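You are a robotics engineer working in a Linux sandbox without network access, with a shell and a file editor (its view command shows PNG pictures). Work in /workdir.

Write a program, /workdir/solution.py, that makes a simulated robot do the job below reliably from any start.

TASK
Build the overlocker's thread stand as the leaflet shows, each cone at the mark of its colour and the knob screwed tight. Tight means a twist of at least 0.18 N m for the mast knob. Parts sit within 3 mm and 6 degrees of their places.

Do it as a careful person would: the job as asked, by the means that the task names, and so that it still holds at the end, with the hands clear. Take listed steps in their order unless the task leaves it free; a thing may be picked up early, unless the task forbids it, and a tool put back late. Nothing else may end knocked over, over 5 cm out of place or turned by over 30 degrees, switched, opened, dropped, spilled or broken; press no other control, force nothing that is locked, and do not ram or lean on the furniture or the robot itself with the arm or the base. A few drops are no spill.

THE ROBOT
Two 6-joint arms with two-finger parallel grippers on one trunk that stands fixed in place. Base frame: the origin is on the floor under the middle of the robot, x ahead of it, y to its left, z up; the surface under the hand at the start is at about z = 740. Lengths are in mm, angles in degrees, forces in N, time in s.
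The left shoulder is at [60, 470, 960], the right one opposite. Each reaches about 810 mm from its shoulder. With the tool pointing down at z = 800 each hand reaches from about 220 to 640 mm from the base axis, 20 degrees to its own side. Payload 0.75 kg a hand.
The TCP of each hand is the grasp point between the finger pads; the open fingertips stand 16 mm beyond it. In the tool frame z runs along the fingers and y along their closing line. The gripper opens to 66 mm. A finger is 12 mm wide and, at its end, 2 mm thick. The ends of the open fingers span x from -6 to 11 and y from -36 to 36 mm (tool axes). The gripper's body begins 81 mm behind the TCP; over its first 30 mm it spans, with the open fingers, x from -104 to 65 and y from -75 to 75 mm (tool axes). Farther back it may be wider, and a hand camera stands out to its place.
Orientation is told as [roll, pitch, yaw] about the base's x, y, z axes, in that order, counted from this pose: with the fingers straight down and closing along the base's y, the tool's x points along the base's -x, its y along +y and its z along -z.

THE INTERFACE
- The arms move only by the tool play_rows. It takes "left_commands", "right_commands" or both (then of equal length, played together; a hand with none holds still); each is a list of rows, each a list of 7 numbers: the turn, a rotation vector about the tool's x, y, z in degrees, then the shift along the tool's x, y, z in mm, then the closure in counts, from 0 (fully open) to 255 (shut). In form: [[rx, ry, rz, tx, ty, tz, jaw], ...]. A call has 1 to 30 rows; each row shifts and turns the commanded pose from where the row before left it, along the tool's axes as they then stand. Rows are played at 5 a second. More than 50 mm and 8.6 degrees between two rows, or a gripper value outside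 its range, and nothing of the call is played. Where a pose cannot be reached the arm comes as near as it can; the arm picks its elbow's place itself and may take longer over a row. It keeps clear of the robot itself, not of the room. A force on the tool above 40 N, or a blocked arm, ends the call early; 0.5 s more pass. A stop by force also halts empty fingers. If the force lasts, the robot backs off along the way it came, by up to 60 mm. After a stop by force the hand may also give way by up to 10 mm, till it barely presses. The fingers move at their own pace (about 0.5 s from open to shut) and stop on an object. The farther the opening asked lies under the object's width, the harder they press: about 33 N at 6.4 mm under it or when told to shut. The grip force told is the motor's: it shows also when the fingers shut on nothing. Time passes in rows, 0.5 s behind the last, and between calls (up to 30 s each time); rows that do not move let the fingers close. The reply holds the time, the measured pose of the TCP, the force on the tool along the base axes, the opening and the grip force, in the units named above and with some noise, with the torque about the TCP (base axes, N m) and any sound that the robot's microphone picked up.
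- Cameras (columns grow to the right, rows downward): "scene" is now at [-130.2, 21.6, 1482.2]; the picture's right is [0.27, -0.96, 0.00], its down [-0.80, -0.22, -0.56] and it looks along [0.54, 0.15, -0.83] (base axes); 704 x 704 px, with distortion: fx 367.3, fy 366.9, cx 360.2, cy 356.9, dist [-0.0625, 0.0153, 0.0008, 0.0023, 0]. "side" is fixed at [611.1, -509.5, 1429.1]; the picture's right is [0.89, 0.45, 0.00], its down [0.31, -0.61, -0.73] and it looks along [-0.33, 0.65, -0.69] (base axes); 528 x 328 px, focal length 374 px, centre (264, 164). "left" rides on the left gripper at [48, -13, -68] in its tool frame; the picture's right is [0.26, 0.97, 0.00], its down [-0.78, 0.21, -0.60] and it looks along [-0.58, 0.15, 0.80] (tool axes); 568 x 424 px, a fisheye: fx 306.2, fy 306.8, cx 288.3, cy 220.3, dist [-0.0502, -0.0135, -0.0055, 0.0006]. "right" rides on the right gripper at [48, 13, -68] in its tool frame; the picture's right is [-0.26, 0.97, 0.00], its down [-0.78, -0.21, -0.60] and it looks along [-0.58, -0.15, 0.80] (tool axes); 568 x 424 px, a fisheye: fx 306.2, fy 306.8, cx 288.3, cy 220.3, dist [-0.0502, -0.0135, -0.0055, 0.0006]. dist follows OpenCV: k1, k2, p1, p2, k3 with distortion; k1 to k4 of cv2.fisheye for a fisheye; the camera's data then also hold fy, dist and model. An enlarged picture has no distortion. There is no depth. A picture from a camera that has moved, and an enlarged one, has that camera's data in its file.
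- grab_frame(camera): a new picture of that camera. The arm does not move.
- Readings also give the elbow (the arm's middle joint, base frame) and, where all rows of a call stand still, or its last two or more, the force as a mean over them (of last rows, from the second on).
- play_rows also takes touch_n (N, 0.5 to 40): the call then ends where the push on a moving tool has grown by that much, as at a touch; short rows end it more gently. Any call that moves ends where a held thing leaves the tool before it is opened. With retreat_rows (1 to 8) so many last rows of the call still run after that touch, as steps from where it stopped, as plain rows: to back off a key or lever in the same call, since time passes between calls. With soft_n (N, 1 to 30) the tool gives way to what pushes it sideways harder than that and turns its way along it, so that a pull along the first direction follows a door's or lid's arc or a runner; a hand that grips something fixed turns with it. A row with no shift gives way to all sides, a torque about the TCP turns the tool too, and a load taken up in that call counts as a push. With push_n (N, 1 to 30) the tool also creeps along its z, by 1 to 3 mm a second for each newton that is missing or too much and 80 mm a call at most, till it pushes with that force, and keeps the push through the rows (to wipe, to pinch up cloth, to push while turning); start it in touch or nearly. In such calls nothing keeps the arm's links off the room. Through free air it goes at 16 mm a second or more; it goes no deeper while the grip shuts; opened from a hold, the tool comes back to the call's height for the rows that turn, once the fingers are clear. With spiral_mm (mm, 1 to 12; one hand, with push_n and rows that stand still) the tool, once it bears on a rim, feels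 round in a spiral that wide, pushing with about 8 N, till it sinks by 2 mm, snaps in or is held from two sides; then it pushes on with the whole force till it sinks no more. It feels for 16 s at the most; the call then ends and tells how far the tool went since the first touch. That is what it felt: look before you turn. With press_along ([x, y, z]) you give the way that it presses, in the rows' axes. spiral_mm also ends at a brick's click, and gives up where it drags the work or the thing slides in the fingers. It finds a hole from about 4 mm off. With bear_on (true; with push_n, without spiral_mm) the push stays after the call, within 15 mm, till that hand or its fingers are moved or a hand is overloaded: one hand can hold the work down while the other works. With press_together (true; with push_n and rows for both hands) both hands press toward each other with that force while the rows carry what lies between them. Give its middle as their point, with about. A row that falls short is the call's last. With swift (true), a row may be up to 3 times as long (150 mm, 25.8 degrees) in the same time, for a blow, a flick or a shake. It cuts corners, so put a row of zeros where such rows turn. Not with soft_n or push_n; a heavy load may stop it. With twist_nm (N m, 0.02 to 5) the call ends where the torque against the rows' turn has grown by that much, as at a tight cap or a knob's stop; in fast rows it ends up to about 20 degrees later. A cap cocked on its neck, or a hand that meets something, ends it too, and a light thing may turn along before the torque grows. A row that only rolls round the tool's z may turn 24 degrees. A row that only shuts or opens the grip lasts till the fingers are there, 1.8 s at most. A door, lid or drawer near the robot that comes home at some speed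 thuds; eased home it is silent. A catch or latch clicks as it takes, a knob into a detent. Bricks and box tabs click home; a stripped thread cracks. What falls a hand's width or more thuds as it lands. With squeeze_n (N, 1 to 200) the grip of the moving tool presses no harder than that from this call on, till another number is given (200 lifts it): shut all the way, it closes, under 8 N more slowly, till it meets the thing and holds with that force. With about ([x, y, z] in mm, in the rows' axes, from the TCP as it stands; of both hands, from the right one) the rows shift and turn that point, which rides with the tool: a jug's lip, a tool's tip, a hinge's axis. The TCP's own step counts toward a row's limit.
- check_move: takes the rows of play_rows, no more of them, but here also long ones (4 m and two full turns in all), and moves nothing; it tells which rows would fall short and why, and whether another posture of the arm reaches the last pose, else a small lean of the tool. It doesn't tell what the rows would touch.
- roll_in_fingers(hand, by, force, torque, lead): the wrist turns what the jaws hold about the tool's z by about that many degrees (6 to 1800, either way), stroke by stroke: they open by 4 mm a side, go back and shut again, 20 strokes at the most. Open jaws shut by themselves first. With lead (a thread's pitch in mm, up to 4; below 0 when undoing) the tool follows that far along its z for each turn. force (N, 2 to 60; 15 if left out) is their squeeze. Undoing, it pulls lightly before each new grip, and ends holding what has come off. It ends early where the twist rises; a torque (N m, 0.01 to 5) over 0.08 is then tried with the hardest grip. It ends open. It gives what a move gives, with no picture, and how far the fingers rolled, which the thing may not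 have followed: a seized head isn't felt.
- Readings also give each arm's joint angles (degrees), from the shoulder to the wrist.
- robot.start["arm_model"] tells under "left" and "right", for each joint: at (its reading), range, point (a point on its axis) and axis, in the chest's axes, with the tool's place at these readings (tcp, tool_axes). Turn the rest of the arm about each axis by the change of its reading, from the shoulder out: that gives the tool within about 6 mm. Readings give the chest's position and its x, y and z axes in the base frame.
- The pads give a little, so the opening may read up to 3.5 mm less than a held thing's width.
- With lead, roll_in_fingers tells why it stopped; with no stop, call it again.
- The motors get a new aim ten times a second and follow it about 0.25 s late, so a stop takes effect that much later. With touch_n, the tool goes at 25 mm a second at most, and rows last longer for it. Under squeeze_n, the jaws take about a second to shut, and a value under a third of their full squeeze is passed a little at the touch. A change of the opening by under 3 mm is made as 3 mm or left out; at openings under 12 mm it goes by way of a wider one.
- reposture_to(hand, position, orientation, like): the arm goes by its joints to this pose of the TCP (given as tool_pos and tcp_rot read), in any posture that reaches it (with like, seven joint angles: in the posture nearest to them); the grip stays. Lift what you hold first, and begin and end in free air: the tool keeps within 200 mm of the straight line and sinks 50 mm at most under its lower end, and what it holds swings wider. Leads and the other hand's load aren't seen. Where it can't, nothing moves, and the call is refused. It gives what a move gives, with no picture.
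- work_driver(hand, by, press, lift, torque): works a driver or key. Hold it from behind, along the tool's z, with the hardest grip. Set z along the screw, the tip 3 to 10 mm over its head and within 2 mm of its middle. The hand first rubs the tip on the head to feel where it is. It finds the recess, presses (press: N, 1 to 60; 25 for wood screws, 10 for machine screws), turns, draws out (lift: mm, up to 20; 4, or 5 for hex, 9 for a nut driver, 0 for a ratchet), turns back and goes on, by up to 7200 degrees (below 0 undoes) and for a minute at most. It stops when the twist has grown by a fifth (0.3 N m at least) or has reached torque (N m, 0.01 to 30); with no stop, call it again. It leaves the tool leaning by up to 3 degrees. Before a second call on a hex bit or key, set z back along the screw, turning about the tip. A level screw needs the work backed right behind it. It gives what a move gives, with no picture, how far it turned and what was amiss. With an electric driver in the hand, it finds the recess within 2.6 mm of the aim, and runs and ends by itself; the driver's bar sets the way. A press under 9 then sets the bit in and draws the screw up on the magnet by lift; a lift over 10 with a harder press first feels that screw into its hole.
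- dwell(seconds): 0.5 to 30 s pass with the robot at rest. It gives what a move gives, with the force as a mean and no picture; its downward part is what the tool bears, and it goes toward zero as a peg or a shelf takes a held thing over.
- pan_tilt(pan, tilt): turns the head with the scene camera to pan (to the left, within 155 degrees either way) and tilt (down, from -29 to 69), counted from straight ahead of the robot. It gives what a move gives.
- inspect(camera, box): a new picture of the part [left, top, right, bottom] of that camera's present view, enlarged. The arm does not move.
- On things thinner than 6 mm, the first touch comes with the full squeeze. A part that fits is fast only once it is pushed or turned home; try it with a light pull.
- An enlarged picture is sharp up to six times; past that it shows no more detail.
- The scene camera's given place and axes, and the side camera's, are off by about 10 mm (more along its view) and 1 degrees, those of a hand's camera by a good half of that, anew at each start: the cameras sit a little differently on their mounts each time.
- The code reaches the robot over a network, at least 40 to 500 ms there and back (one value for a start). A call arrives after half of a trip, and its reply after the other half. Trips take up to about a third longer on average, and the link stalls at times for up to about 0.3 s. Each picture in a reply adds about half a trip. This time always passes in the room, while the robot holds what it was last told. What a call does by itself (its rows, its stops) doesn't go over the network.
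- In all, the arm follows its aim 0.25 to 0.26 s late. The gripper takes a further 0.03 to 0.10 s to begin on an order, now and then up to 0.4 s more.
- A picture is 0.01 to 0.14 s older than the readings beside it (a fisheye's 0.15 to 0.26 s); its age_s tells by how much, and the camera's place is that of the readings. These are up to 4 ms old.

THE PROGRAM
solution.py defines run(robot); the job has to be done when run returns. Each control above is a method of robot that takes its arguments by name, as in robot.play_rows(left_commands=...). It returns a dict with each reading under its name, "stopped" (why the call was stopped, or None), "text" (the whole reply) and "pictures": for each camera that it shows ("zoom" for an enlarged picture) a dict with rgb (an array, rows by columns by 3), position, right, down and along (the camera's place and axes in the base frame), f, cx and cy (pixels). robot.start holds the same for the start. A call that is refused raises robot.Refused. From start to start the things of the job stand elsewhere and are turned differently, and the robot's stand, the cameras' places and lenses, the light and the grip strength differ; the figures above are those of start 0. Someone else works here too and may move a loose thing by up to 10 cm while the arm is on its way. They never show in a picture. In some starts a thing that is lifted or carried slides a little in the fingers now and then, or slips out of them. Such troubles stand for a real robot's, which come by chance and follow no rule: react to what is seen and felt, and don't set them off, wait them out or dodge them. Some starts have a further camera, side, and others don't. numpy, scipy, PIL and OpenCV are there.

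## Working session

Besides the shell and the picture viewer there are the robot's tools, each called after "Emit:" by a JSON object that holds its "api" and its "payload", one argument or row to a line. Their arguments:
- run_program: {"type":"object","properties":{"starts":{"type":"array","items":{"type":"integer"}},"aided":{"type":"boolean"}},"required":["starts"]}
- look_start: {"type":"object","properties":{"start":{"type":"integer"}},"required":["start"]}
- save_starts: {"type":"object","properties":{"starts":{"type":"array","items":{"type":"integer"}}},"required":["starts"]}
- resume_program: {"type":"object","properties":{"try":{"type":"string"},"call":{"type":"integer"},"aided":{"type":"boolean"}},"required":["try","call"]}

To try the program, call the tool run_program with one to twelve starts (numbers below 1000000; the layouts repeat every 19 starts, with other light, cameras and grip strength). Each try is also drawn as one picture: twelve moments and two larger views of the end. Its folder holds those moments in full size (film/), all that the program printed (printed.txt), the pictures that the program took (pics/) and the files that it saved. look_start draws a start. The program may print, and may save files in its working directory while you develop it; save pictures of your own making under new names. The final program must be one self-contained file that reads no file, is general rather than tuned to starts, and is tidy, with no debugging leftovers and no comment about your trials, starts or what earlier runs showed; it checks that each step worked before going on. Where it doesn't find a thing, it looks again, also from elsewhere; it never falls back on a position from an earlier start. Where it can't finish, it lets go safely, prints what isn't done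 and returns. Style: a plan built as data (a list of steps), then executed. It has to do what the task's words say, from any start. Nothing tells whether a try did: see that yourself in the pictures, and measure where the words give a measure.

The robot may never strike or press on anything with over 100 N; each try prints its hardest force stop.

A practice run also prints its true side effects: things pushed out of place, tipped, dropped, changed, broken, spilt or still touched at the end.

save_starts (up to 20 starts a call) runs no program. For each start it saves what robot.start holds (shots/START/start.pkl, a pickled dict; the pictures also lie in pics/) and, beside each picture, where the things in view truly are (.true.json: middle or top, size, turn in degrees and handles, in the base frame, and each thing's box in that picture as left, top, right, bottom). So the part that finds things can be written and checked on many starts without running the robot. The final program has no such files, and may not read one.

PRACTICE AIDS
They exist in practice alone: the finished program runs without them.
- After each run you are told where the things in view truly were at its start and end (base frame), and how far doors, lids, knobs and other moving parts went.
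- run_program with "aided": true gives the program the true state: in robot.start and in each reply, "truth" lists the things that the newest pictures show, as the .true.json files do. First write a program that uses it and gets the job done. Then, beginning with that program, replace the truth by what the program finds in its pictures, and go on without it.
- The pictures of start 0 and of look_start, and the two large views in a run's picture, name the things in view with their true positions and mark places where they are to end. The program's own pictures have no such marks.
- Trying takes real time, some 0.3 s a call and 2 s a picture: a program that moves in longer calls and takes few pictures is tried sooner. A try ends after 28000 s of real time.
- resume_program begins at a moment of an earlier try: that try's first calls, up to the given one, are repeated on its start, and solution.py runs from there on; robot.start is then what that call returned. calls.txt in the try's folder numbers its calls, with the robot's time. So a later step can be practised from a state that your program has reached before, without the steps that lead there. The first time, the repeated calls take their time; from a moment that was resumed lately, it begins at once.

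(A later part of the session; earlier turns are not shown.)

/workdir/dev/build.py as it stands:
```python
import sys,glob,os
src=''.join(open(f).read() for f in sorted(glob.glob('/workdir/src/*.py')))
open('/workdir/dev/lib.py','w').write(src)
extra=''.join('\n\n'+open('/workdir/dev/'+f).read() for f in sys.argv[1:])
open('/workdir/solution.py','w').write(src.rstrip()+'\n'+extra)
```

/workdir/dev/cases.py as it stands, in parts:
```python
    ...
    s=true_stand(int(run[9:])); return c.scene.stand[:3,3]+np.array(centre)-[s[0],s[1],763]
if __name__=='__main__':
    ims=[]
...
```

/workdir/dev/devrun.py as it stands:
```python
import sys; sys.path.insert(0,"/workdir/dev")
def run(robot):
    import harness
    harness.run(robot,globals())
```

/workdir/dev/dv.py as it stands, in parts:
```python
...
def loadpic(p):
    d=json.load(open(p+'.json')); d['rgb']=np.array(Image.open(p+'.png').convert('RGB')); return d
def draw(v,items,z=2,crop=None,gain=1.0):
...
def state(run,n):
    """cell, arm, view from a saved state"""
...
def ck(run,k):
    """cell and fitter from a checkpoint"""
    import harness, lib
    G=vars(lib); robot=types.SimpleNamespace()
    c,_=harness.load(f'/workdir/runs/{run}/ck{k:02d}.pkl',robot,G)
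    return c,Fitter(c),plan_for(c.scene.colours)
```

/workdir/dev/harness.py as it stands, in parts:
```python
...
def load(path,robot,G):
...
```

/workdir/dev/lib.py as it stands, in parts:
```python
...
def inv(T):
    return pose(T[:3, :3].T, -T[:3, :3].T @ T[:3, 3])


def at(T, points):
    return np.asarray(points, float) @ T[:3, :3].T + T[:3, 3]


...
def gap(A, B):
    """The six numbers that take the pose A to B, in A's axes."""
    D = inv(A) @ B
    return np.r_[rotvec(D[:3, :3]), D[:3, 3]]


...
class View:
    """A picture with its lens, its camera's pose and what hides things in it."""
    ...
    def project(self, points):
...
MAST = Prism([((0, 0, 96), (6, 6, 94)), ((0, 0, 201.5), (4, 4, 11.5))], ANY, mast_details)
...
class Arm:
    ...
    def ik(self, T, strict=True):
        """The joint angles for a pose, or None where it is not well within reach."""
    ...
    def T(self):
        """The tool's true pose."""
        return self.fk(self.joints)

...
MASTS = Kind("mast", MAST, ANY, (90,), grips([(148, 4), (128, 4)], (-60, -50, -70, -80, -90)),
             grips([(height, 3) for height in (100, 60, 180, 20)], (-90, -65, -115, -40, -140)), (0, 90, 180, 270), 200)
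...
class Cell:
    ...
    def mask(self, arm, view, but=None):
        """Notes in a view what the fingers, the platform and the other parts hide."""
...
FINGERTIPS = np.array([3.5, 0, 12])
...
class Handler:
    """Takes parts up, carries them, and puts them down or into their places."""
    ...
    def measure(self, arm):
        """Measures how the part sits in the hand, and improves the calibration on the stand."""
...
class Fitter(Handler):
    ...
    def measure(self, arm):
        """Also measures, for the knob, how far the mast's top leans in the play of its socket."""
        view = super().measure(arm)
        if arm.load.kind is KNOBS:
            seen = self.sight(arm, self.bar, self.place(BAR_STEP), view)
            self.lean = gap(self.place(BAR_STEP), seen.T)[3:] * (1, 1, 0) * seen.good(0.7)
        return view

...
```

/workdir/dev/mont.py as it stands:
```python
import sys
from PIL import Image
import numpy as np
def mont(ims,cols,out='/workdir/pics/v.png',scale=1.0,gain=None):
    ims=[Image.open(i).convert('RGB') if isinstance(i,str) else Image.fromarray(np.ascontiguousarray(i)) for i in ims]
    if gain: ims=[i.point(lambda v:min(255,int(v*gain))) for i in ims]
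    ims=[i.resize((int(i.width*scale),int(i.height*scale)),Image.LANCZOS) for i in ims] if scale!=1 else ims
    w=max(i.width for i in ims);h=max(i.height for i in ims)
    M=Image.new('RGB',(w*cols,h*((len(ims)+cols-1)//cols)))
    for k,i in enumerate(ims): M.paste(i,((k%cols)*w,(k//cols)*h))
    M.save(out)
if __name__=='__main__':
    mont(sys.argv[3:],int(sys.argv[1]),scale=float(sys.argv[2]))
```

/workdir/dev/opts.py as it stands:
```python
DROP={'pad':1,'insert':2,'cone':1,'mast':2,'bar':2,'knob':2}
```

```bash
cd /workdir; cat src/d_arm.py; ls runs | awk -F_ '{print $1}' | uniq -c | tail -14; df -h /workdir | tail -1
```

```text
# ---------------------------------------------------------------- the arms

JOINTS = [0, 1, 3, 4, 5, 6]
DROOP = np.array([0, 0.85, 0.4, 2.2, 1.05, 0])
FRICTION = np.array([0.14, 0.4, 0.38, 0.13, 0.16, 0.15])


class Setback(Exception):
    """Something went wrong that another attempt may put right."""


class Arm:
    """One arm: its kinematics, its calibration, and moves that allow for the joints' friction."""

    def __init__(self, robot, side):
        self.robot, self.side = robot, side
        start, model = robot.start, robot.start["arm_model"][side]
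        points, axes = np.array(model["point"])[JOINTS], np.array(model["axis"])[JOINTS]
        self.limits = np.array(model["range"])[JOINTS]
        self.shoulder = points[1] + start["chest position"]
        self.sense = np.sign(axes[0, 2])
        self.upper, self.fore = size(points[2] - points[1]), size(points[4] - points[2])
        self.hand = size(model["tcp"] - points[4])
        self.crook = angle(points[2] - points[1], Z) - model["at"][1]
        self.offsets = np.zeros(6)
        self.read(start)
        self.told_mount = inv(self.fk(self.q)) @ View(start["pictures"][side]).told
        self.mount = self.told_mount
        self.forget_aim()
        self.bias = np.zeros(6)
        self.opening = OPEN
        self.load = None

    def order(self, control, **arguments):
        try:
            self.read(control(**arguments))
        except self.robot.Refused as refusal:
            self.forget_aim()
            raise Setback(f"the {self.side} arm refused a move ({refusal})") from refusal

    def read(self, reply):
        turns = reply[self.side + "_tcp_rot"]
        R = rot(turns[2] * Z) @ rot(turns[1] * Y) @ rot(turns[0] * X) @ rot(180 * Y)
        self.q = self.ik(pose(R, reply[self.side + "_tool_pos"]), strict=False)
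        self.width = reply[self.side + "_gripper_width"]
        self.grip = reply[self.side + "_finger_force"]
        self.force = np.array(reply[self.side + "_force"])
        self.reply = reply

    def skeleton(self, q):
        """The elbow, the wrist and the tool's pose at these joint angles."""
        waist = rot(self.sense * q[0] * Z)
        elbow = self.shoulder + self.upper * (waist @ rot((q[1] + self.crook) * Y))[:, 2]
        forearm = waist @ rot((q[1] + q[2]) * Y)
        wrist = elbow + self.fore * forearm[:, 2]
        R = forearm @ rot(self.sense * q[3] * Z) @ rot(q[4] * Y) @ rot(self.sense * q[5] * Z)
        return elbow, wrist, pose(R, wrist + self.hand * R[:, 2])

    def fk(self, q):
        return self.skeleton(q)[2]

    def ik(self, T, strict=True):
        """The joint angles for a pose, or None where it is not well within reach."""
        wrist = T[:3, 3] - self.hand * T[:3, 2] - self.shoulder
        cosine = (wrist @ wrist - self.upper ** 2 - self.fore ** 2) / (2 * self.upper * self.fore)
        if strict and cosine > 0.975:
            return None
        bend = np.arccos(np.clip(cosine, -1, 1))
        rise = np.arctan2(self.fore * np.sin(bend), self.upper + self.fore * np.cos(bend))
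        pitch = angle(wrist, Z) - np.degrees(rise)
        R = (rot(heading(wrist) * Z) @ rot((pitch + np.degrees(bend)) * Y)).T @ T[:3, :3]
        q = np.array([heading(wrist), pitch - self.crook, np.degrees(bend) + self.crook,
                      heading(R[:, 2]), angle(R[:, 2], Z), heading([-R[2, 0], R[2, 1]])])
        q[[0, 3, 5]] *= self.sense
        margin = np.array([5, 4, 4, 12, 6, 8])
        within = (q > self.limits[:, 0] + margin).all() and (q < self.limits[:, 1] - margin).all()
        return q if not strict or (within and q[4] > 18) else None

    @property
    def joints(self):
        """The true joint angles."""
        return self.q + self.offsets

    @property
    def T(self):
        """The tool's true pose."""
        return self.fk(self.joints)

    @property
    def correction(self):
        """What takes the camera's told pose to its true one."""
        return self.T @ self.mount @ inv(self.fk(self.q) @ self.told_mount)

    def balls(self, q, gripper):
        """The forearm and the gripper, given as balls in the tool's frame, at these joint angles."""
        elbow, wrist, T = self.skeleton(q)
        return np.vstack([np.c_[np.linspace(wrist, elbow, 7), np.full(7, 42)],
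                          np.c_[at(T, gripper[:, :3]), gripper[:, 3]]])

    def play(self, aims, opening=None, **options):
        """Plays one row towards each aim, given in joint angles as the motors read them."""
        self.opening = self.opening if opening is None else opening
        jaw = int(round(255 * (1 - np.clip(self.opening / OPEN, 0, 1))))
        last, rows = self.aim, []
        for aim in aims:
            step = gap(self.fk(last), self.fk(aim))
            most = 23.9 if np.allclose(last[:5], aim[:5]) else 8.2
            pieces = int(max(size(step[:3]) / most, size(step[3:]) / 48)) + 1
            poses = [self.fk(q) for q in np.linspace(last, aim, pieces + 1)]
            rows += [[*map(float, gap(a, b).round(5)), jaw] for a, b in zip(poses, poses[1:])]
            last = aim
        self.aim = np.array(last)
        for first in range(0, len(rows), 30):
            self.order(self.robot.play_rows, **{self.side + "_commands": rows[first:first + 30]}, **options)
            if self.reply["stopped"] or "out of reach" in self.reply["text"]:
                self.forget_aim()
                return self.reply["stopped"] or "out of reach"
        return None

    def find_aim(self):
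        """In free air, gives the motors a known aim again."""
        position, turns = self.reply[self.side + "_tool_pos"], self.reply[self.side + "_tcp_rot"]
        self.read(self.reply)
        self.aim, self.lost, self.bias = self.q.copy(), False, np.zeros(6)
        with suppress(Setback):
            self.order(self.robot.reposture_to, hand=self.side, position=position, orientation=turns,
                       like=self.reply[self.side + "_joint angles"])

    def forget_aim(self):
        self.aim, self.lost = self.q.copy(), True

    def lead(self, q, motion):
        """How far the aim has to run ahead of each joint, against gravity and friction, to make this motion."""
        def energy(angles):
            elbow, wrist, T = self.skeleton(angles)
            return np.degrees(elbow[2] + 2 * wrist[2] + T[2, 3]) / 1000

        torque = jacobian(energy, q)[1]
        friction = FRICTION + [0, 0.42 * abs(torque[1]), 0, 0, 0, 0]
        return self.bias + DROOP * torque + friction * np.clip(motion / 0.04, -1, 1)

    def follow(self, path, opening=None, learn=True, **options):
        """Runs through true joint angles, a row for each, and learns from how far it falls short."""
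        path = np.array(path) - self.offsets
        motions = np.diff(np.vstack([self.q, path]), axis=0)
        aims = [q + self.lead(q, motion) for q, motion in zip(path, motions)]
        stopped = self.play(aims + aims[-1:], opening, **options)
        if learn and not stopped:
            miss = size(gap(self.fk(path[-1]), self.fk(self.q)))
            self.bias = self.bias + (path[-1] - self.q) * 0.7 / max(1, miss / 4)
        return stopped

    def rest(self, opening=None, rows=1, **options):
        """Takes the strain off the joints, so that they do not creep, and sets the fingers."""
        return self.play([self.q + self.lead(self.q, np.zeros(6))] * rows, opening, **options)

    def roll(self, to, step, **options):
        """Turns the last joint alone to an angle, counted clockwise."""
        goal = np.r_[self.aim[:5], to * self.sense]
        return self.play(np.linspace(self.aim, goal, int(size(goal - self.aim) / step) + 2)[1:], **options)

    def straight(self, goal, step=30.0, start=None):
        """Joint angles along the straight way to a pose, or None where it leaves the reach."""
        path = [self.joints if start is None else start]
        T = self.fk(path[0])
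        way = gap(T, goal)
        count = int(max(size(way[3:]) / step, size(way[:3]) / min(6.0, step / 2))) + 1
        for k in range(1, count + 1):
            q = self.ik(between(T, goal, k / count), strict=k == count)
            if q is None or np.abs(q - path[-1]).max() > 30:
                return None
            path.append(q)
        return path[1:]

    def sweep(self, start, end, step=42.0):
        """Joint angles along the straight way between two postures, eased at both ends."""
        poses = [self.fk(q) for q in np.linspace(start, end, 9)]
        ways = np.array([gap(a, b) for a, b in zip(poses, poses[1:])])
        rows = 8 * max(np.linalg.norm(ways[:, 3:], axis=1).max() / step,
                       np.linalg.norm(ways[:, :3], axis=1).max() / 7.2, np.abs(end - start).max() / 100)
        speeds = np.r_[0.5, np.ones(int(rows)), 0.5]
        return [start + (end - start) * share for share in np.cumsum(speeds) / speeds.sum()]

    def slide(self, goal, step=30.0, learn=True):
        """Moves the tool straight to a pose."""
        path = self.straight(goal, step)
        if path is None:
            raise Setback(f"the {self.side} arm cannot reach its goal")
        return self.follow(path, learn=learn)

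    def settle(self, goal, tolerance, tries, point=(0, 0, 0), slack=1.0, learn=True):
        """Corrects the pose until a point that rides with the tool is in place; its height may be slacker."""
        miss, stopped = np.inf, None
        for attempt in range(tries + 1):
            before, miss = miss, size((at(goal, point) - at(self.T, point)) / (1, 1, slack))
            if miss < tolerance or attempt == tries or stopped or miss > max(5, 0.8 * before):
                return miss
            stopped = self.slide(goal, learn=learn)


      1 012
      1 013
      1 014
      1 015
      8 016
      2 017
     12 018
      1 019
      2 020
      2 021
     12 022
      1 023
      8 024
     12 025
/dev/vda        252G   12G   70G  15% /
```

```bash
cd /workdir/dev; cat harness.py; cat w.py; grep -h -i "mast" /workdir/runs/022_start129/notes.txt | cut -c1-260 | head -30
```

```text
"""Development run: the job with logging and checkpoints. /workdir/dev/opts.py sets RESUME, STOP, HOOK."""
import pickle, os, types, traceback, numpy as np, devlog
class Counter:
    def __init__(s,robot,n): s.robot,s.n,s.start,s.Refused=robot,n,robot.start,robot.Refused; s.truth=None; s.log=open('texts.txt','w'); s.tl=open('truth.txt','w'); s.last={}
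    def __getattr__(s,name):
        f=getattr(s.robot,name)
        def g(**k):
            s.n+=1; r=f(**k)
            if 'truth' in r and r['truth']:
                s.truth=r['truth']; now={(t['name'],tuple(t['centre']),t.get('tilt',0)) for t in s.truth}
                new=[t for t in now if t not in s.last]; s.last.update({t:1 for t in new})
                if new: s.tl.write(f"#{s.n} t={r.get('time')} "+' '.join(f"{n.split()[-2][:3]}.{n.split()[-1]}{[int(x) for x in c]}/{t}" for n,c,t in sorted(new))+'\n'); s.tl.flush()
            if 'text' in r and name!='grab_frame': s.log.write(f"#{s.n} {name} {[(a,b) for a,b in k.items() if 'commands' not in a]} {r['text'][:0]}{[l for l in r['text'].split(chr(10)) if not l.startswith(('left_','right_','chest','head'))]}\n"); s.log.flush()
            return r
        return g
def dump(c,robot,k):
    arms=[{n:v for n,v in a.__dict__.items() if n not in ('robot','load','reply')}|{'reply':{n:v for n,v in a.reply.items() if n!='pictures'}} for a in c.arms]
    cal=c.calibration; i=c.arms.index
    S=dict(n=robot.n,k=k,arms=arms,start={n:v for n,v in robot.start.items() if n!='truth'},whites=[c.whites.get(a) for a in c.arms],stand=c.scene.stand,slid=c.scene.slid,colours=c.scene.colours,
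      cal=dict(guess=cal.guess,stand=cal.stand,x=cal.x,sightings=[(i(s[0]),*s[1:]) for s in cal.sightings]),
      parts=[{n:v for n,v in p.__dict__.items() if n not in('kind','holder')}|{'kind':p.kind.name} for p in c.scene.parts])
    pickle.dump(S,open(f'ck{k:02d}.pkl','wb'))
def load(path,robot,G):
    S=pickle.load(open(path,'rb')); robot.start=S['start']; robot.n=S['n']; c=G['Cell'](robot)
    for a,d,w in zip(c.arms,S['arms'],S['whites']): a.__dict__.update(d); c.whites[a]=w
    c.scene=G['Scene'](S['stand'],S['colours']); c.scene.slid=S.get('slid',np.eye(4)); cal=c.calibration=G['Calibration'](c.arms,S['stand'])
    cal.__dict__.update(S['cal']); cal.sightings=[(c.arms[s[0]],*s[1:]) for s in cal.sightings]
    K={k.name:k for k in G['STOCK']}
    for d in S['parts']:
        p=G['Part'](K[d['kind']]); p.__dict__.update({n:v for n,v in d.items() if n!='kind'}); c.scene.parts.append(p)
    return c,S['k']
def sabotage(c,D,G,O,robot):
    """lets go of loads in mid-travel, to practise the recovery"""
    left=dict(O['DROP']); rng=np.random.default_rng(O['SEED']+int(abs(c.arms[0].shoulder.sum()+robot.start['left_tool_pos'][0])*100)); F=G['Arm'].follow
    def follow(arm,path,opening=None,learn=True,**k):
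        key=arm.load and arm.load.kind.name.split()[-1]
        if key and left.get(key,0)>0 and len(path)>5 and not learn and not k and np.linalg.norm(arm.fk(path[-1])[:3,3]-arm.T[:3,3])>70 and arm.fk(path[-1])[2,3]>arm.T[2,3]+20:
            left[key]-=1; n=int(rng.integers(2,len(path)-1)); F(arm,path[:n],None,False); F(arm,path[n:n+2],min(66,arm.width+14),False); arm.rest(0,3)
            D.note('DROPPED',key,n,'of',len(path),'call',robot.n); arm.forget_aim(); return 'dropped'
        return F(arm,path,opening,learn,**k)
    G['Arm'].follow=follow
def run(robot,G):
    O=dict(RESUME=None,STOP=99,SKIP=(),HOOK=None,DROP={},SEED=0); exec(open('/workdir/dev/opts.py').read(),O)
    robot=Counter(robot,0); k0=0
    if O['RESUME']: c,k0=load('/workdir/runs/'+O['RESUME'],robot,G)
    else: c=G['Cell'](robot)
    D=devlog.attach(c,G); G['print']=lambda *a:D.note('PRINT',*a)
    sabotage(c,D,G,O,robot)
    try:
        if not O['RESUME']: c.prepare(G['STOCK'])
        h=G['Fitter'](c); plan=G['plan_for'](c.scene.colours)
        try:
            for k,step in enumerate(plan):
                if k<k0 or k in O['SKIP']: continue
                dump(c,robot,k); D.note('STEP',k,'call',robot.n)
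                if k>=O['STOP']: break
                try: h.perform(step)
                except G['Setback'] as e:
                    if not O['DROP'] or k>=12: raise
                    D.note('GAVE UP',e); print(k,e); h.clear_hands()
                    lost=[p for p in c.scene.parts if p.kind is step.kind and not p.placed]
                    c.scene.parts.remove(min(lost,key=lambda p:p.sure))
            else: dump(c,robot,15); D.note('STEP',15,'call',robot.n)
        except G['Setback'] as e: D.note('GAVE UP',e); print(e)
        if O['HOOK']: O['HOOK'](c,h,D,G,robot,plan)
        else: h.clear_hands()
    except G['Setback'] as e: D.note('GAVE UP',e); print(e)
    except Exception: D.note(traceback.format_exc()); print(traceback.format_exc()[-600:])
    finally: D.close()
"""notes and truth between two times: python3 w.py 018_start126 180 240 [truth name filter]"""
import sys,re
run,a,b=sys.argv[1],float(sys.argv[2]),float(sys.argv[3]); f=sys.argv[4] if len(sys.argv)>4 else ''; W=int(sys.argv[5]) if len(sys.argv)>5 else 170
out=[];t=0
for l in open(f'/workdir/runs/{run}/notes.txt'):
    if l[0].isdigit() and a<=int(l.split()[0])<=b and '!!' not in l:
        l=re.sub(r' +',' ',l.rstrip()).replace('[ ','[').replace('the commanded pose is now the measured one','').replace('centring ','').replace('foam ','')
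        l=re.sub(r"scores \[(.*?)\]",lambda m:'sc '+' '.join(m[1].replace("'",'').split(', ')[-2:]),l)
        if not re.fullmatch(r'\d+ observe \d+ \w+',l): out.append((int(l.split()[0]),l[:W]))
for l in open(f'/workdir/runs/{run}/truth.txt'):
    t=t if 'None' in l.split()[1] else float(l.split()[1][2:])
    m=[x for x in re.findall(r'\w+\.\w+\[.*?\]/\d+',l) if f in x]
    if a<=t<=b and m: out.append((round(t)-0.1,'      T '+' '.join(m).replace(', ',',')))
last=''
for t,l in sorted(out,key=lambda x:x[0]): print(l,end='' if 0 else '\n')
87 observe 14 left blue cone:found[-87. 254.  38.]/0 knob:found[-122.  140.   -5.]/0 foam pad:found[  28. -221.   -9.]/0 guide bar:found[-177.    0.    1.]/0 mast:found[-104.   -2.    2.]/90
854 PLAN mast 0 left from [-105.   -2.    2.] tilt 60 None
872 picked True mast w 11.20 grip 26.30
888 measure 86 mast w 11.20 moved [-0.1  0.2  0.   0.8  0.6  0.4] scores ['0.85/61', '0.84/61'] stand 0.96/25 [-0.1  1.1  2.1] at [-1.9  0.5 37.6]
898 measure 87 mast w 11.20 moved [-0.1 -0.9  0.1 -1.1  0.  -2.4] scores ['0.85/61', '0.90/61'] stand 0.96/25 [-0.3  1.2  1.3] at [ 1.4 -2.8 28.9]
902 measure 88 mast w 11.20 moved [-0.2 -0.2 -0.  -0.4  0.4  0. ] scores ['0.95/62', '0.92/63'] stand 0.86/28 [-0.1  0.3  0.5] at [ 1.4 -2.5 42.1]
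908 measure 89 mast w 11.20 moved [-0.1  0.2  0.1  0.2  0.2  1.2] scores ['0.95/62', '0.93/61'] stand 0.92/24 [-0.1  0.9  1.4] at [ 0.7  0.4 21.3]
919 sight 90 mast 0.85/100 [ 0.1 -0.4 -0.3 -0.1  0.7 -1.1]
919 confirm True mast
```

```bash
cd /workdir/dev; for r in /workdir/runs/018* /workdir/runs/022*; do echo "== $(basename $r) $(grep -h 'PLAN mast' $r/notes.txt | sed 's/.*tilt/tilt/' | tr '\n' ' ')"; grep -h "measure.* mast \|sight.* mast" $r/notes.txt | sed -E 's/ +/ /g; s/measure //; s/mast w [0-9.]+ //; s/scores \[//; s/stand [0-9.]+\/([0-9]+) \[[^]]*\]/st\1/' | tr -d "'" | cut -c1-130; done 2>/dev/null | head -150
```

```text
== 018_start114 tilt 60 None 
792 94 moved [ 0.3 3.6 -0.7 6.4 1.6 5.7] 0.46/76, 0.82/77] st42 at [ 7.3 -2.9 44.6]
798 95 moved [-0. 0.3 -0.4 0.4 0.7 0.5] 0.94/77, 0.95/78] st51 at [ 1.9 -0.8 22.2]
805 sight 96 mast 0.80/84 [-0.3 0. -1.5 0.3 0.1 -0.1]
== 018_start116 
== 018_start124 
== 018_start126 
== 018_start136 
== 018_start137 tilt 70 None 
807 82 moved [ 0.5 0.6 0.3 0.9 -0.7 -1.6] 0.55/67, 0.97/68] st27 at [-5.7 -0.3 39.6]
816 83 moved [ 0.1 -0. -0.1 -0.1 0.1 -0.1] 0.96/69, 0.96/69] st28 at [-1.8 1.6 20.1]
825 sight 84 mast 0.77/83 [-0. -0.3 -1.4 -0.3 0.5 -0.2]
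== 018_start138 tilt 60 None 
943 97 moved [ 0.2 0.6 -0. 0. -0.5 -1.3] 0.85/73, 0.88/75] st40 at [ 0.2 -3.6 42.6]
950 98 moved [-0. -0. 0. 0. -0.1 -0.4] 0.86/73, 0.85/73] st36 at [-0.6 1. 21.2]
958 sight 99 mast 0.81/105 [-0.1 -0.4 -0.5 0.1 0.3 0. ]
== 018_start139 
== 018_start140 tilt 60 None 
911 92 moved [ 0.3 0.5 0.2 -0.3 -1.1 -2.1] 0.90/63, 0.90/62] st31 at [-1.5 0.1 41.3]
920 93 moved [-0. 0. 0. 0.2 -0.2 -0.4] 0.98/63, 0.98/63] st32 at [-0.3 1.2 22.3]
929 sight 94 mast 0.91/82 [-0.1 -0.3 -1. -0.2 0.2 0.7]
== 018_start141 tilt 60 None 
866 79 moved [-0. 0.6 -0.1 1. 0.3 -1.6] 0.73/71, 0.75/72] st41 at [-1.2 -4.1 43.6]
873 80 moved [-0.1 0.1 -0.2 0.5 0.7 0.1] 0.85/72, 0.83/72] st48 at [ 0.9 -0.8 24.1]
882 sight 81 mast 0.87/79 [-0.2 0. -1. 0.1 -0.6 -0.5]
== 018_start146 tilt 60 None 
852 89 moved [ 0. 0.1 0.1 -0.2 -0.2 -0.7] 0.75/77, 0.74/74] st30 at [-7.6 -2.4 39.9]
860 90 moved [-0.4 1. 0. 2. 0.3 0.9] 0.74/76, 0.84/76] st34 at [ 1.1 -0.2 22.5]
869 sight 91 mast 0.92/105 [ 0.1 -0.3 -0.3 0.2 0. 0.6]
== 018_start147 tilt 60 None 
1098 95 moved [ 0.4 0.9 0.6 2.4 -1.3 -2.6] 0.46/78, 0.91/75] st26 at [-7.4 5.3 40.9]
1107 96 moved [ 0.1 -0. -0. -0.1 -0.2 -0.4] 0.92/76, 0.88/76] st31 at [-1.2 1.3 22. ]
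1115 sight 97 mast 0.85/85 [ 0. -0.5 -0.8 -0.3 0.2 0.5]
== 022_start115 tilt 60 None 
864 98 moved [-1.1 0.5 0.2 1.5 1.3 -2.2] 0.70/76, 0.82/76] st37 at [-1.1 -1.2 44.1]
869 99 moved [ 0.1 -0.7 0.4 -0.7 -1. -2.1] 0.84/75, 0.79/75] st44 at [ 3.4 0.8 30.8]
871 100 moved [-0.1 -0.1 0. -0.2 -0. -0.1] 0.83/75, 0.83/75] st43 at [ 3.9 1.8 40.3]
879 101 moved [-0.1 -0.1 -0.1 0. 0.5 -0.3] 0.88/76, 0.83/76] st40 at [ 1. -0.2 23.8]
888 sight 102 mast 0.85/105 [ 0.2 -0.1 -0.6 -0.2 0.5 0.3]
== 022_start116 tilt 60 None 
668 83 moved [ 0.3 -0.3 -0.2 -0.8 1. -1.4] 0.78/77, 0.78/79] st47 at [-5.1 3.8 38. ]
675 84 moved [ 0.2 0.1 -0.3 0.6 0.5 0.1] 0.77/79, 0.84/81] st48 at [ 0.5 -0.5 22.3]
682 sight 85 mast 0.78/105 [ 0. -0.2 -0.7 0.1 0.1 0.2]
== 022_start124 tilt 70 None 
1035 134 moved [ 0.5 0.7 0.3 -0.3 -0.9 -1.7] 0.92/61, 0.93/61] st21 at [-4.1 1.4 37.7]
1039 135 moved [ 0.3 0.2 0.2 0.1 -0.8 0.2] 0.90/70, 0.88/60] st23 at [-0.1 0.3 22.2]
1047 sight 136 mast 0.00/0 [0. 0. 0. 0. 0. 0.]
1052 sight 137 mast 0.80/100 [ 0.1 -0.6 -2.6 1.9 -0.2 1.7]
== 022_start125 tilt 60 None 
662 83 moved [ 0.6 1.1 -0.1 2.3 -0.2 -1.4] 0.51/76, 0.84/74] st42 at [-2.2 -0.6 42.1]
667 84 moved [ 0.1 0.1 0. -0. -0.2 0.2] 0.88/75, 0.88/74] st43 at [ 0.8 -0.6 22.5]
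674 sight 85 mast 0.80/89 [-0.1 -0.4 -0.6 -0.1 0.7 -0.3]
== 022_start126 tilt 60 None 
963 117 moved [ 0.3 0.3 0.3 1.1 -0.4 -2.1] 0.96/67, 0.93/67] st35 at [ 3.4 -1.5 48.1]
970 118 moved [-0.1 -0. -0.1 -0. 0.1 -0.5] 0.96/67, 0.96/67] st28 at [-0.4 1.1 22.9]
978 sight 119 mast 0.91/85 [-0. 0.4 -2.7 0.2 0.6 -0.9]
== 022_start129 tilt 60 None 
888 86 moved [-0.1 0.2 0. 0.8 0.6 0.4] 0.85/61, 0.84/61] st25 at [-1.9 0.5 37.6]
898 87 moved [-0.1 -0.9 0.1 -1.1 0. -2.4] 0.85/61, 0.90/61] st25 at [ 1.4 -2.8 28.9]
902 88 moved [-0.2 -0.2 -0. -0.4 0.4 0. ] 0.95/62, 0.92/63] st28 at [ 1.4 -2.5 42.1]
908 89 moved [-0.1 0.2 0.1 0.2 0.2 1.2] 0.95/62, 0.93/61] st24 at [ 0.7 0.4 21.3]
919 sight 90 mast 0.85/100 [ 0.1 -0.4 -0.3 -0.1 0.7 -1.1]
== 022_start130 tilt 60 None 
609 79 moved [ 0.2 0.3 0.1 0.3 0. -1.8] 0.81/73, 0.86/73] st37 at [-0.7 -0.4 42.5]
612 80 moved [-0. 0.1 -0. 0.2 0.1 0. ] 0.82/73, 0.79/73] st36 at [-0.7 0.5 21.9]
620 sight 81 mast 0.78/86 [-0.2 -0.4 -1.3 0.5 0. -0.7]
== 022_start131 tilt 60 None 
752 78 moved [ 0.2 0.5 -0. 0.6 0. -1.4] 0.82/74, 0.83/71] st39 at [ 3.6 -4.3 46.4]
758 79 moved [-0.2 0.3 -0. 0.7 0.2 0.2] 0.84/73, 0.85/71] st35 at [ 1.3 -0.1 22.6]
768 sight 80 mast 0.89/105 [-0.1 0.2 -0.8 -0.5 0.7 0.5]
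== 022_start132 tilt 60 None 
590 76 moved [ 0.1 0.5 -0.1 0.3 0.4 -0.7] 0.81/74, 0.78/74] st29 at [-2. -1.1 41.7]
595 77 moved [-0. 0.2 -0. 0.4 0.2 0.3] 0.85/74, 0.92/73] st29 at [ 0.4 -0.3 23.4]
602 sight 78 mast 0.90/105 [-0. 0.2 -1.4 -1. 0.6 -0.4]
== 022_start136 tilt 60 None 
861 98 moved [ 0.5 0.6 0.2 0.8 -1.2 -1.6] 0.94/71, 0.93/70] st31 at [-1.7 5.2 45.1]
867 99 moved [ 0.3 0.2 0.3 0.2 -1.1 0.1] 0.96/68, 0.94/67] st30 at [-0.9 0.3 22.7]
876 sight 100 mast 0.93/83 [ 0. -0.2 -1.8 -0. 0.1 -0.1]
== 022_start139 tilt 60 None 
745 93 moved [ 0.4 0.5 0.1 0.2 -0.5 -2.1] 0.61/70, 0.91/69] st28 at [-6.2 -2.2 45.6]
752 94 moved [-0.1 -0.2 -0.1 0.3 0.6 0. ] 0.94/70, 0.94/70] st33 at [ 6.2 0.1 30.6]
755 95 moved [-0. -0. -0.2 -0.1 0.4 -0.2] 0.93/68, 0.94/69] st33 at [ 5.7 0.3 40.8]
762 96 moved [-0.2 -0. -0.1 -0.1 0.6 -0.3] 0.93/69, 0.90/69] st32 at [ 0.8 0.8 24.6]
770 sight 97 mast 0.91/87 [ 0.1 -0.4 -0.7 -0.5 0.5 0.5]
== 022_start147 tilt 60 None 
815 86 moved [ 0.4 0.3 -0.1 0.9 0.2 -2.2] 0.85/78, 0.91/77] st27 at [-3.1 6.8 43.7]
822 87 moved [-0.1 0.1 0.1 0.4 -0.2 -0.5] 0.92/77, 0.86/77] st26 at [-0.9 0.9 22.5]
830 sight 88 mast 0.78/85 [ 0. -0.2 -0.6 0. 0.6 -0.6]
```

```bash
cd /workdir/dev; echo "STOP=99" > opts.py; python3 build.py devrun.py; cat devlog.py
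```

```text
"""Development logging: wraps the program's functions and writes notes and overlays."""
import numpy as np, pickle, time, cv2, os, functools
np.set_printoptions(linewidth=200,suppress=True,precision=1)
class Log:
    def __init__(s,c,G): s.c,s.G=c,G; s.f=open('notes.txt','w'); s.n=0; s.pics=[]; s.t=0; s.calls=0; os.makedirs('ov',exist_ok=True)
    def note(s,*a):
        s.t=max(a_.reply['time'] for a_ in s.c.arms)
        s.f.write(f'{s.t:.0f} '+' '.join(f'{x:.2f}' if isinstance(x,(float,np.floating)) else str(x) for x in a)+'\n'); s.f.flush()
    def close(s):
        s.note('cpu',time.process_time()); s.f.close()
def attach(c,G):
    D=Log(c,G); at,inv,gap=G['at'],G['inv'],G['gap']
    def overlay(view,shape,T,name):
        im=np.clip(view.rgb*min(2,150/np.median(view.rgb)),0,255).astype(np.uint8).copy()
        P=at(T,shape(at(inv(T),view.eye))[:,:3])
        for u,o in zip(view.project(P),view.shows(P)):
            if np.abs(u).max()<3000: cv2.circle(im,tuple(map(int,u.round())),1,(255,0,255) if o else (0,255,255),-1)
        cv2.imwrite(f'ov/{D.n:03d}_{name}.jpg',im[:,:,::-1])
    D.overlay=overlay
    def wrap(cls,name,after=None,before=None):
        if not hasattr(cls,name): return
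        f=getattr(cls,name)
        @functools.wraps(f)
        def g(*a,**k):
            b=before(*a,**k) if before else None
            try: r=f(*a,**k)
            except G['Setback'] as e:
                if not getattr(e,'told',0): D.note('!!',name,e); e.told=1
                raise
            if after: after(r,b,*a,**k)
            return r
        setattr(cls,name,g)
    D.wrap=wrap
    Cell,Arm,Handler=G['Cell'],G['Arm'],G['Handler']
    def pic(r,b,c,arm,*a,**k):
        D.n+=1; D.view=r; D.arm=arm
    wrap(Cell,'picture',pic)
    wrap(Cell,'base_has_slid',lambda r,b,c,*a:r and D.note('PRINT SLID',gap(np.eye(4),c.scene.slid)))
    # keep the raw pictures and the state that goes with them
    V=G['View']; vi=V.__init__
    def vinit(s,picture,*a,**k): vi(s,picture,*a,**k); s.raw=picture
    V.__init__=vinit
    def keep(tag,arm):
        sc=c.scene
        pickle.dump(dict(tag=tag,raw=D.view.raw,side=arm.side,q=arm.q,width=arm.width,offsets=arm.offsets,mount=arm.mount,white=c.whites.get(arm),stand=sc.stand,colours=sc.colours,
          parts=[(p.kind.name,p.T,p.sure,p.placed,p.holder is not None,p.held) for p in sc.parts]),open(f'ov/{D.n:03d}.pkl','wb'))
    pickle.dump({k:v for k,v in c.robot.start.items() if k!='truth'},open('ov/start.pkl','wb'))
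    of=G['fit']
    def fit(views,shape,T,*a,**k):
        r=of(views,shape,T,*a,**k); D.fits.append((r,shape,T)); del D.fits[:-30]; return r
    D.fits=[]; G['fit']=fit
    def obs(r,b,c,arm,target=None):
        keep('observe',arm)
        ch=[f"{p.kind.name}:{'found' if p.sure else 'LOST'}{at(inv(c.scene.stand),p.middle).round()}/{G['angle'](p.T[:3,2],G['Z']):.0f}" for p,(s,T) in zip(c.scene.parts,b) if bool(p.sure)!=bool(s) or (T is not None and np.abs(T-p.T)[:3,3].max()>6)]
        D.note('observe',D.n,arm.side,*ch,*(['target',gap(b[c.scene.parts.index(target)][1],target.T)] if target else []))
        if target: c.mask(arm,r,target); overlay(r,target.shape.outline,target.T,'target')
    wrap(Cell,'observe',obs,lambda c,*a,**k:[(p.sure,p.T) for p in c.scene.parts])
    def meas(r,b,h,arm,*a,**k):
        p=arm.load; keep('measure',arm); fs=D.fits[:3]; st=D.fits[-1]
        D.note('measure',D.n,p.kind.name,'w',arm.width,'moved',np.r_[G['rotvec'](p.held[:3,:3]@b[:3,:3].T),p.held[:3,3]-b[:3,3]],'scores',[f'{f[0].score:.2f}/{f[0].count}' for f in fs],'stand',f'{st[0].score:.2f}/{st[0].count}',gap(st[2],st[0].T)[3:],'at',(inv(c.scene.stand)@arm.T@p.held)[:3,3])
        c.mask(arm,D.view,p); overlay(D.view,p.kind.outline_in_hand(p.held,arm.width),arm.T@p.held,'held')
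    def bmeas(h,arm,*a,**k): D.fits.clear(); return arm.load.held
    wrap(Handler,'measure',meas,bmeas)
    def slide(r,b,arm,goal,step=30,*a,**k):
        if step!=25: D.note('    slide',step,'by',round(float(np.linalg.norm(goal[:3,3]-b[:3,3]))),'err',arm.T[:3,3]-goal[:3,3],'q',(10*(arm.joints-arm.ik(goal,False))).round().astype(int),'F',arm.force.round().astype(int))
    wrap(Arm,'slide',slide,lambda arm,*a,**k:arm.T)
    def sight(r,b,h,arm,part,T,*a):
        keep('sight',arm); D.note('sight',D.n,part.kind.name,f'{r.score:.2f}/{r.count}',gap(T,r.T)); overlay(D.view,part.shape.outline,r.T,'placed')
    wrap(G['Fitter'],'sight',sight)
    wrap(G['Fitter'],'confirm',lambda r,b,h,part,*a:D.note('confirm',r,part.kind.name))
    wrap(Arm,'roll',lambda r,b,arm,to,step,**k:D.note('    roll',to,step,'q5',arm.q[5],'Tz',arm.reply[arm.side+'_ft_torque'][2]) if step<20 else None)
    wrap(G['Fitter'],'choose',lambda r,b,h,loose,step:D.note('NO PLAN',(inv(c.scene.stand)@loose[0].T)[:3].T.ravel()) if not r else D.note('PLAN',step.kind.name,step.y,r[1].side,'from',at(inv(c.scene.stand),r[0].middle).round(),'tilt',round(G['angle'](r[2].grip[:3,2],-G['Z'])),r[2].grip[:3,3].round(),round(r[2].opening),None if r[3] is None else (inv(c.scene.stand)@r[3])[:3,2:].T.round(1).ravel()))
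    wrap(Handler,'reach',lambda r,b,h,arm,part,*a:r or D.note('picked',r,part.kind.name))
    wrap(Handler,'take',lambda r,b,h,arm,part,*a:D.note('picked',True,part.kind.name,'w',arm.width,'grip',arm.grip))
    wrap(Handler,'drag',lambda r,b,h,part:D.note('DRAG',part.middle-b),lambda h,part:part.middle)
    def play(r,b,arm,*a,**k):
        if r: D.note('STOP',arm.side,r)
        if 'short' in arm.reply['text'] or 'sound' in arm.reply['text'].lower() or 'heard' in arm.reply['text']: D.note('TEXT',[l for l in arm.reply['text'].split('\n') if 'short' in l or 'sound' in l.lower() or 'heard' in l])
    wrap(Arm,'play',play)
    for n in ('hover','mate','set_down','carry'): wrap(Handler,n)
    return D
```

Emit:
{"api": "run_program", "payload": {
  "starts": [1010,174],
  "aided": true
}}

```text
start 1010: the program ran to its end; ended at 860 s after 549 calls; force stops 0; side effects: none; picture: runs/026_start1010/film.png
truly, at the start (base frame, mm): foam pad middle [462.0, 70.0, 753.0], turned -90.0 degrees; centring insert middle [324.0, 161.0, 769.0], turned 88.0 degrees; yellow overlock cone middle [428.0, 552.0, 801.0], turned -157.0 degrees; foam pad middle [455.0, -65.0, 753.0], turned 82.0 degrees; centring insert middle [286.0, -36.0, 769.0], turned 91.0 degrees; green overlock cone middle [347.0, 640.0, 801.0], turned -90.0 degrees; foam pad middle [375.0, 70.0, 753.0], turned -90.0 degrees; centring insert middle [217.0, 90.0, 769.0], turned -90.0 degrees; red overlock cone middle [554.0, 764.0, 763.0], turned -33.0 degrees; foam pad middle [363.0, -59.0, 753.0], turned -134.0 degrees; centring insert middle [217.0, 5.0, 769.0], turned -90.0 degrees; blue overlock cone middle [347.0, 545.0, 801.0], turned -90.0 degrees; square mast middle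 [302.0, 304.0, 765.0], turned 176.0 degrees; thread guide bar middle [230.0, 305.0, 765.0], turned -90.0 degrees; mast knob middle [319.0, 452.0, 759.0], turned -42.0 degrees; thread stand base middle [407.0, 305.0, 791.0], turned -90.0 degrees
truly, at the end (base frame, mm): foam pad middle [407.0, 353.0, 767.0], turned 135.0 degrees; centring insert middle [407.0, 428.0, 792.0], turned 148.0 degrees; yellow overlock cone middle [408.0, 428.0, 824.0], turned -172.0 degrees; foam pad middle [407.0, 182.0, 767.0], turned -81.0 degrees; centring insert middle [407.0, 181.0, 792.0], turned 91.0 degrees; green overlock cone middle [408.0, 352.0, 824.0], turned 166.0 degrees; foam pad middle [407.0, 428.0, 767.0], turned 74.0 degrees; centring insert middle [408.0, 352.0, 792.0], turned -150.0 degrees; red overlock cone middle [406.0, 258.0, 824.0], turned -30.0 degrees; foam pad middle [407.0, 257.0, 767.0], turned -14.0 degrees; centring insert middle [407.0, 257.0, 792.0], turned -136.0 degrees; blue overlock cone middle [408.0, 181.0, 824.0], turned -165.0 degrees; square mast middle [407.0, 305.0, 869.0], turned 3.0 degrees; thread guide bar middle [407.0, 305.0, 959.0], turned -93.0 degrees; mast knob middle [407.0, 305.0, 975.0], turned 174.0 degrees; thread stand base middle [407.0, 305.0, 791.0], turned -90.0 degrees
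truly, parts that move: white sample box left lid wing turns from 90 (shut) to 0 (open) degrees: 0 at the start, 0 to 0 on the way, 0 at the end

start 174: the program ran to its end; ended at 1065 s after 573 calls; force stops 0; side effects: none; picture: runs/026_start174/film.png
truly, at the start (base frame, mm): foam pad middle [462.0, 70.0, 753.0], turned -90.0 degrees; centring insert middle [324.0, 161.0, 769.0], turned 88.0 degrees; yellow overlock cone middle [428.0, 552.0, 801.0], turned -157.0 degrees; foam pad middle [455.0, -65.0, 753.0], turned 82.0 degrees; centring insert middle [286.0, -36.0, 769.0], turned 91.0 degrees; green overlock cone middle [347.0, 640.0, 801.0], turned -90.0 degrees; foam pad middle [375.0, 70.0, 753.0], turned -90.0 degrees; centring insert middle [217.0, 90.0, 769.0], turned -90.0 degrees; red overlock cone middle [554.0, 764.0, 763.0], turned -33.0 degrees; foam pad middle [363.0, -59.0, 753.0], turned -134.0 degrees; centring insert middle [217.0, 5.0, 769.0], turned -90.0 degrees; blue overlock cone middle [347.0, 545.0, 801.0], turned -90.0 degrees; square mast middle [302.0, 304.0, 765.0], turned 176.0 degrees; thread guide bar middle [230.0, 305.0, 765.0], turned -90.0 degrees; mast knob middle [319.0, 452.0, 759.0], turned -42.0 degrees; thread stand base middle [407.0, 305.0, 791.0], turned -90.0 degrees
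truly, at the end (base frame, mm): foam pad middle [407.0, 352.0, 767.0], turned 134.0 degrees; centring insert middle [407.0, 428.0, 792.0], turned 103.0 degrees; yellow overlock cone middle [407.0, 429.0, 824.0], turned -172.0 degrees; foam pad middle [408.0, 182.0, 767.0], turned -78.0 degrees; centring insert middle [408.0, 182.0, 792.0], turned 104.0 degrees; green overlock cone middle [407.0, 352.0, 824.0], turned 165.0 degrees; foam pad middle [407.0, 427.0, 767.0], turned 75.0 degrees; centring insert middle [407.0, 352.0, 792.0], turned -151.0 degrees; red overlock cone middle [408.0, 257.0, 824.0], turned -30.0 degrees; foam pad middle [408.0, 257.0, 767.0], turned -13.0 degrees; centring insert middle [408.0, 257.0, 792.0], turned -136.0 degrees; blue overlock cone middle [407.0, 183.0, 824.0], turned -167.0 degrees; square mast middle [407.0, 305.0, 869.0], turned 3.0 degrees; thread guide bar middle [407.0, 305.0, 959.0], turned -93.0 degrees; mast knob middle [407.0, 305.0, 975.0], turned 177.0 degrees; thread stand base middle [407.0, 305.0, 791.0], turned -90.0 degrees
truly, parts that move: white sample box left lid wing turns from 90 (shut) to 0 (open) degrees: 0 at the start, 0 to 0 on the way, 0 at the end
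```

```bash
cd /workdir/dev; python3 build.py >/dev/null; grep -h "mast" /workdir/runs/026_start1010/notes.txt | tail -12| sed -E 's/ +/ /g' | cut -c1-200; cat > t40.py <<'E'
from dv import *
import lib
run='026_start1010'
n=[int(l.split()[2]) for l in open(f'/workdir/runs/{run}/notes.txt') if ' measure ' in l and 'mast w' in l][0]
c0,a0,v0=state(run,n); held=a0.load.held
c,h,plan=ck(run,12); arm=c.arms[0]; part=[p for p in c.scene.parts if p.kind is MASTS][0]
part.holder,part.held,arm.load=arm,held,part; arm.width=a0.width
ims=[]
for k in (480,487,490,497,500,505,508,514,517,522,525,530):
    pic=loadpic(f'/workdir/runs/025_start1010/pics/{k}_left')
    c.robot=types.SimpleNamespace(grab_frame=lambda camera:{'pictures':{'left':pic}})
    arm.q=arm.ik(View(pic).told@inv(arm.told_mount),strict=False)
    b=part.held; v=Handler.measure(h,arm); T=inv(c.scene.stand)@arm.T@part.held
    print(k,'foot',T[:3,3],'lean',np.degrees(T[:2,2]),'moved',gap(b,part.held),'grip at',at(inv(part.held),FINGERTIPS))
    c.mask(arm,v,part); im=draw(v,[(MAST.outline,arm.T@part.held)],2,gain=1.3); ims.append(im[0:700,400:800])
mont(ims[::2],6,scale=.75)
E
python3 t40.py
```

```text
68 observe 14 left guide bar:found[-177. -0. 2.]/0 centring insert:found[-190. -216. 5.]/0 mast:found[-92. -16. 2.]/90
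126 observe 23 left knob:found[-88. 148. -5.]/0 mast:found[-92. -16. 2.]/99
622 PLAN mast 0 left from [-92. -16. 2.] tilt 90 [-13. 0. 96.] 30 [ 0. 1. 0. -105. -107.5 2. ]
627 observe 82 left mast:found[-105. -2. 2.]/90 target [178.8 -0.2 13.9 -18.6 13.6 228.2]
627 picked False mast
634 PLAN mast 0 left from [-105. -2. 3.] tilt 60 [-12. 0. 151.] 30 None
648 picked True mast w 11.30 grip 20.00
664 measure 85 mast w 11.30 moved [ 0.1 0.4 0. 1.4 -0.3 -0.8] scores ['0.86/74', '0.80/74', '0.97/34'] stand 0.97/34 [ 0.7 -0.2 0.8] at [ 2.8 1.9 45.5]
671 measure 86 mast w 11.30 moved [-0. 0.2 0.1 0.3 -0.2 0. ] scores ['0.89/74', '0.92/74', '0.97/34'] stand 0.97/34 [-0.9 -0.5 1. ] at [ 0.2 -0.4 21.6]
678 sight 87 mast 0.85/86 [-0.3 -0.3 -1.5 -0.1 -0.3 -0.6]
678 confirm True mast
480 foot [-4.1  0.1 45. ] lean [-0.2  0.2] moved [-0.1 -0.  -0.1  0.7 -0.2  1.2] grip at [  1.   -0.3 145.8]
487 foot [ 4.6 -4.3 30.5] lean [-1.1  0.5] moved [-0.   0.4 -0.1 -0.5 -0.4  0.3] grip at [  0.4  -0.1 145.5]
490 foot [ 1.9 -5.2 41.1] lean [-0.5  0.5] moved [-0.2  0.4 -0.  -1.3 -0.5 -0.1] grip at [  0.8  -0.2 145.5]
497 foot [ 3.1 -4.1 31.2] lean [-1.   0.8] moved [-0.2  0.4 -0.2 -0.4 -0.7  0.6] grip at [  0.3   0.  144.9]
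500 foot [ 0.2 -4.2 39. ] lean [-0.6  1. ] moved [-0.1  0.3 -0.  -0.9 -0.2 -0.3] grip at [  0.3  -0.  145.2]
505 foot [ 5.5 -2.9 30.6] lean [-0.8  0.5] moved [-0.2  0.6 -0.2 -0.5 -0.7  0.3] grip at [ -0.7   0.3 144.9]
508 foot [ 3.7 -2.1 41. ] lean [-0.6  0.6] moved [-0.1  0.2 -0.  -0.7 -0.3 -0.1] grip at [ -0.6   0.3 145.1]
514 foot [ 3.5 -4.9 30.6] lean [-1.2  0.2] moved [ 0.1  0.5 -0.2 -0.3  0.1  0.1] grip at [ -1.4   0.6 144.9]
517 foot [ 1.8 -7.1 40.8] lean [-1.4  0.5] moved [-0.1  0.1  0.  -0.4 -0.1 -0.1] grip at [ -1.4   0.5 145. ]
522 foot [ 4.6 -1.  30.7] lean [-1. -0.] moved [ 0.1  0.3 -0.2  0.1  0.1  0.3] grip at [ -2.3   0.8 144.7]
525 foot [ 2.4 -1.4 38.9] lean [-0.7  0.6] moved [-0.4  0.3 -0.  -0.9 -1.1 -0.2] grip at [ -2.2   0.8 144.9]
530 foot [-0.8 -3.2 22.2] lean [0.1 0.4] moved [-0.4  0.3 -0.1 -0.3 -1.2  0.1] grip at [ -2.5   0.8 144.8]
```

View /workdir/pics/v.png

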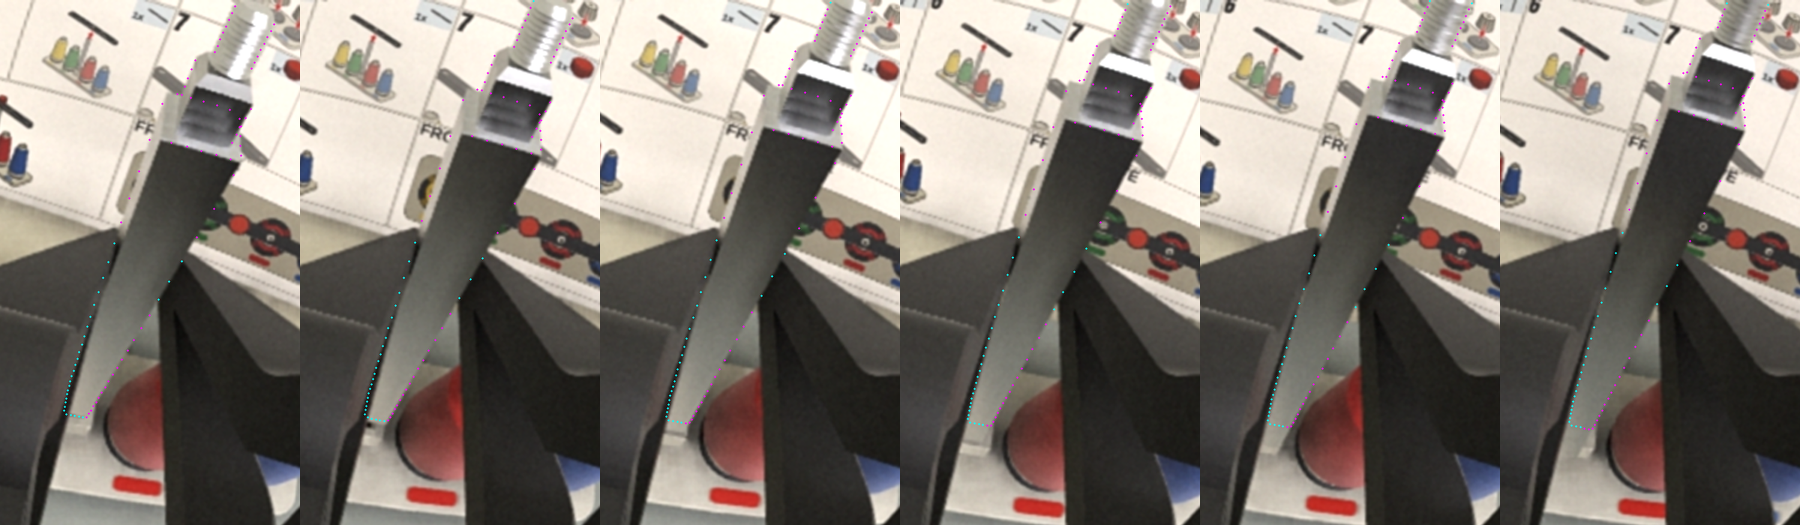

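```bash
cd /workdir/dev; cat > t41.py <<'E'
from dv import *
import lib,sys
def mastcases(pats=('016*','018*','022*','024*','026*')):
    for pat in pats:
        for d in sorted(glob.glob('/workdir/runs/'+pat)):
            run=d.split('/')[-1]; first=True
            for l in open(d+'/notes.txt'):
                if 'picked' in l: first=True
                if ' measure ' in l and 'mast w' in l:
                    yield run,int(l.split()[2]),first; first=False
if __name__=='__main__':
    ims=[]
    for run,n,first in mastcases():
        if not first: continue
        try: c,a,v=state(run,n)
        except Exception as e: continue
        p=a.load; T=a.T@p.held
        if T[2,2]<0.8: continue
        c.mask(a,v,p); z=5
        im=draw(v,[(MAST.outline,T)],z,gain=min(2,150/np.median(v.rgb[250:330,250:300]))); u=(v.project(T[:3,3])*z).astype(int)
        im=np.ascontiguousarray(im[max(0,u[1]-130):u[1]+120,max(0,u[0]-110):u[0]+110]); cv2.putText(im,run[:3]+run[9:],(3,14),0,.5,(255,255,0)); ims.append(im)
    print(len(ims)); mont(ims[:35],7)
E
python3 t41.py
```

```text
30
```

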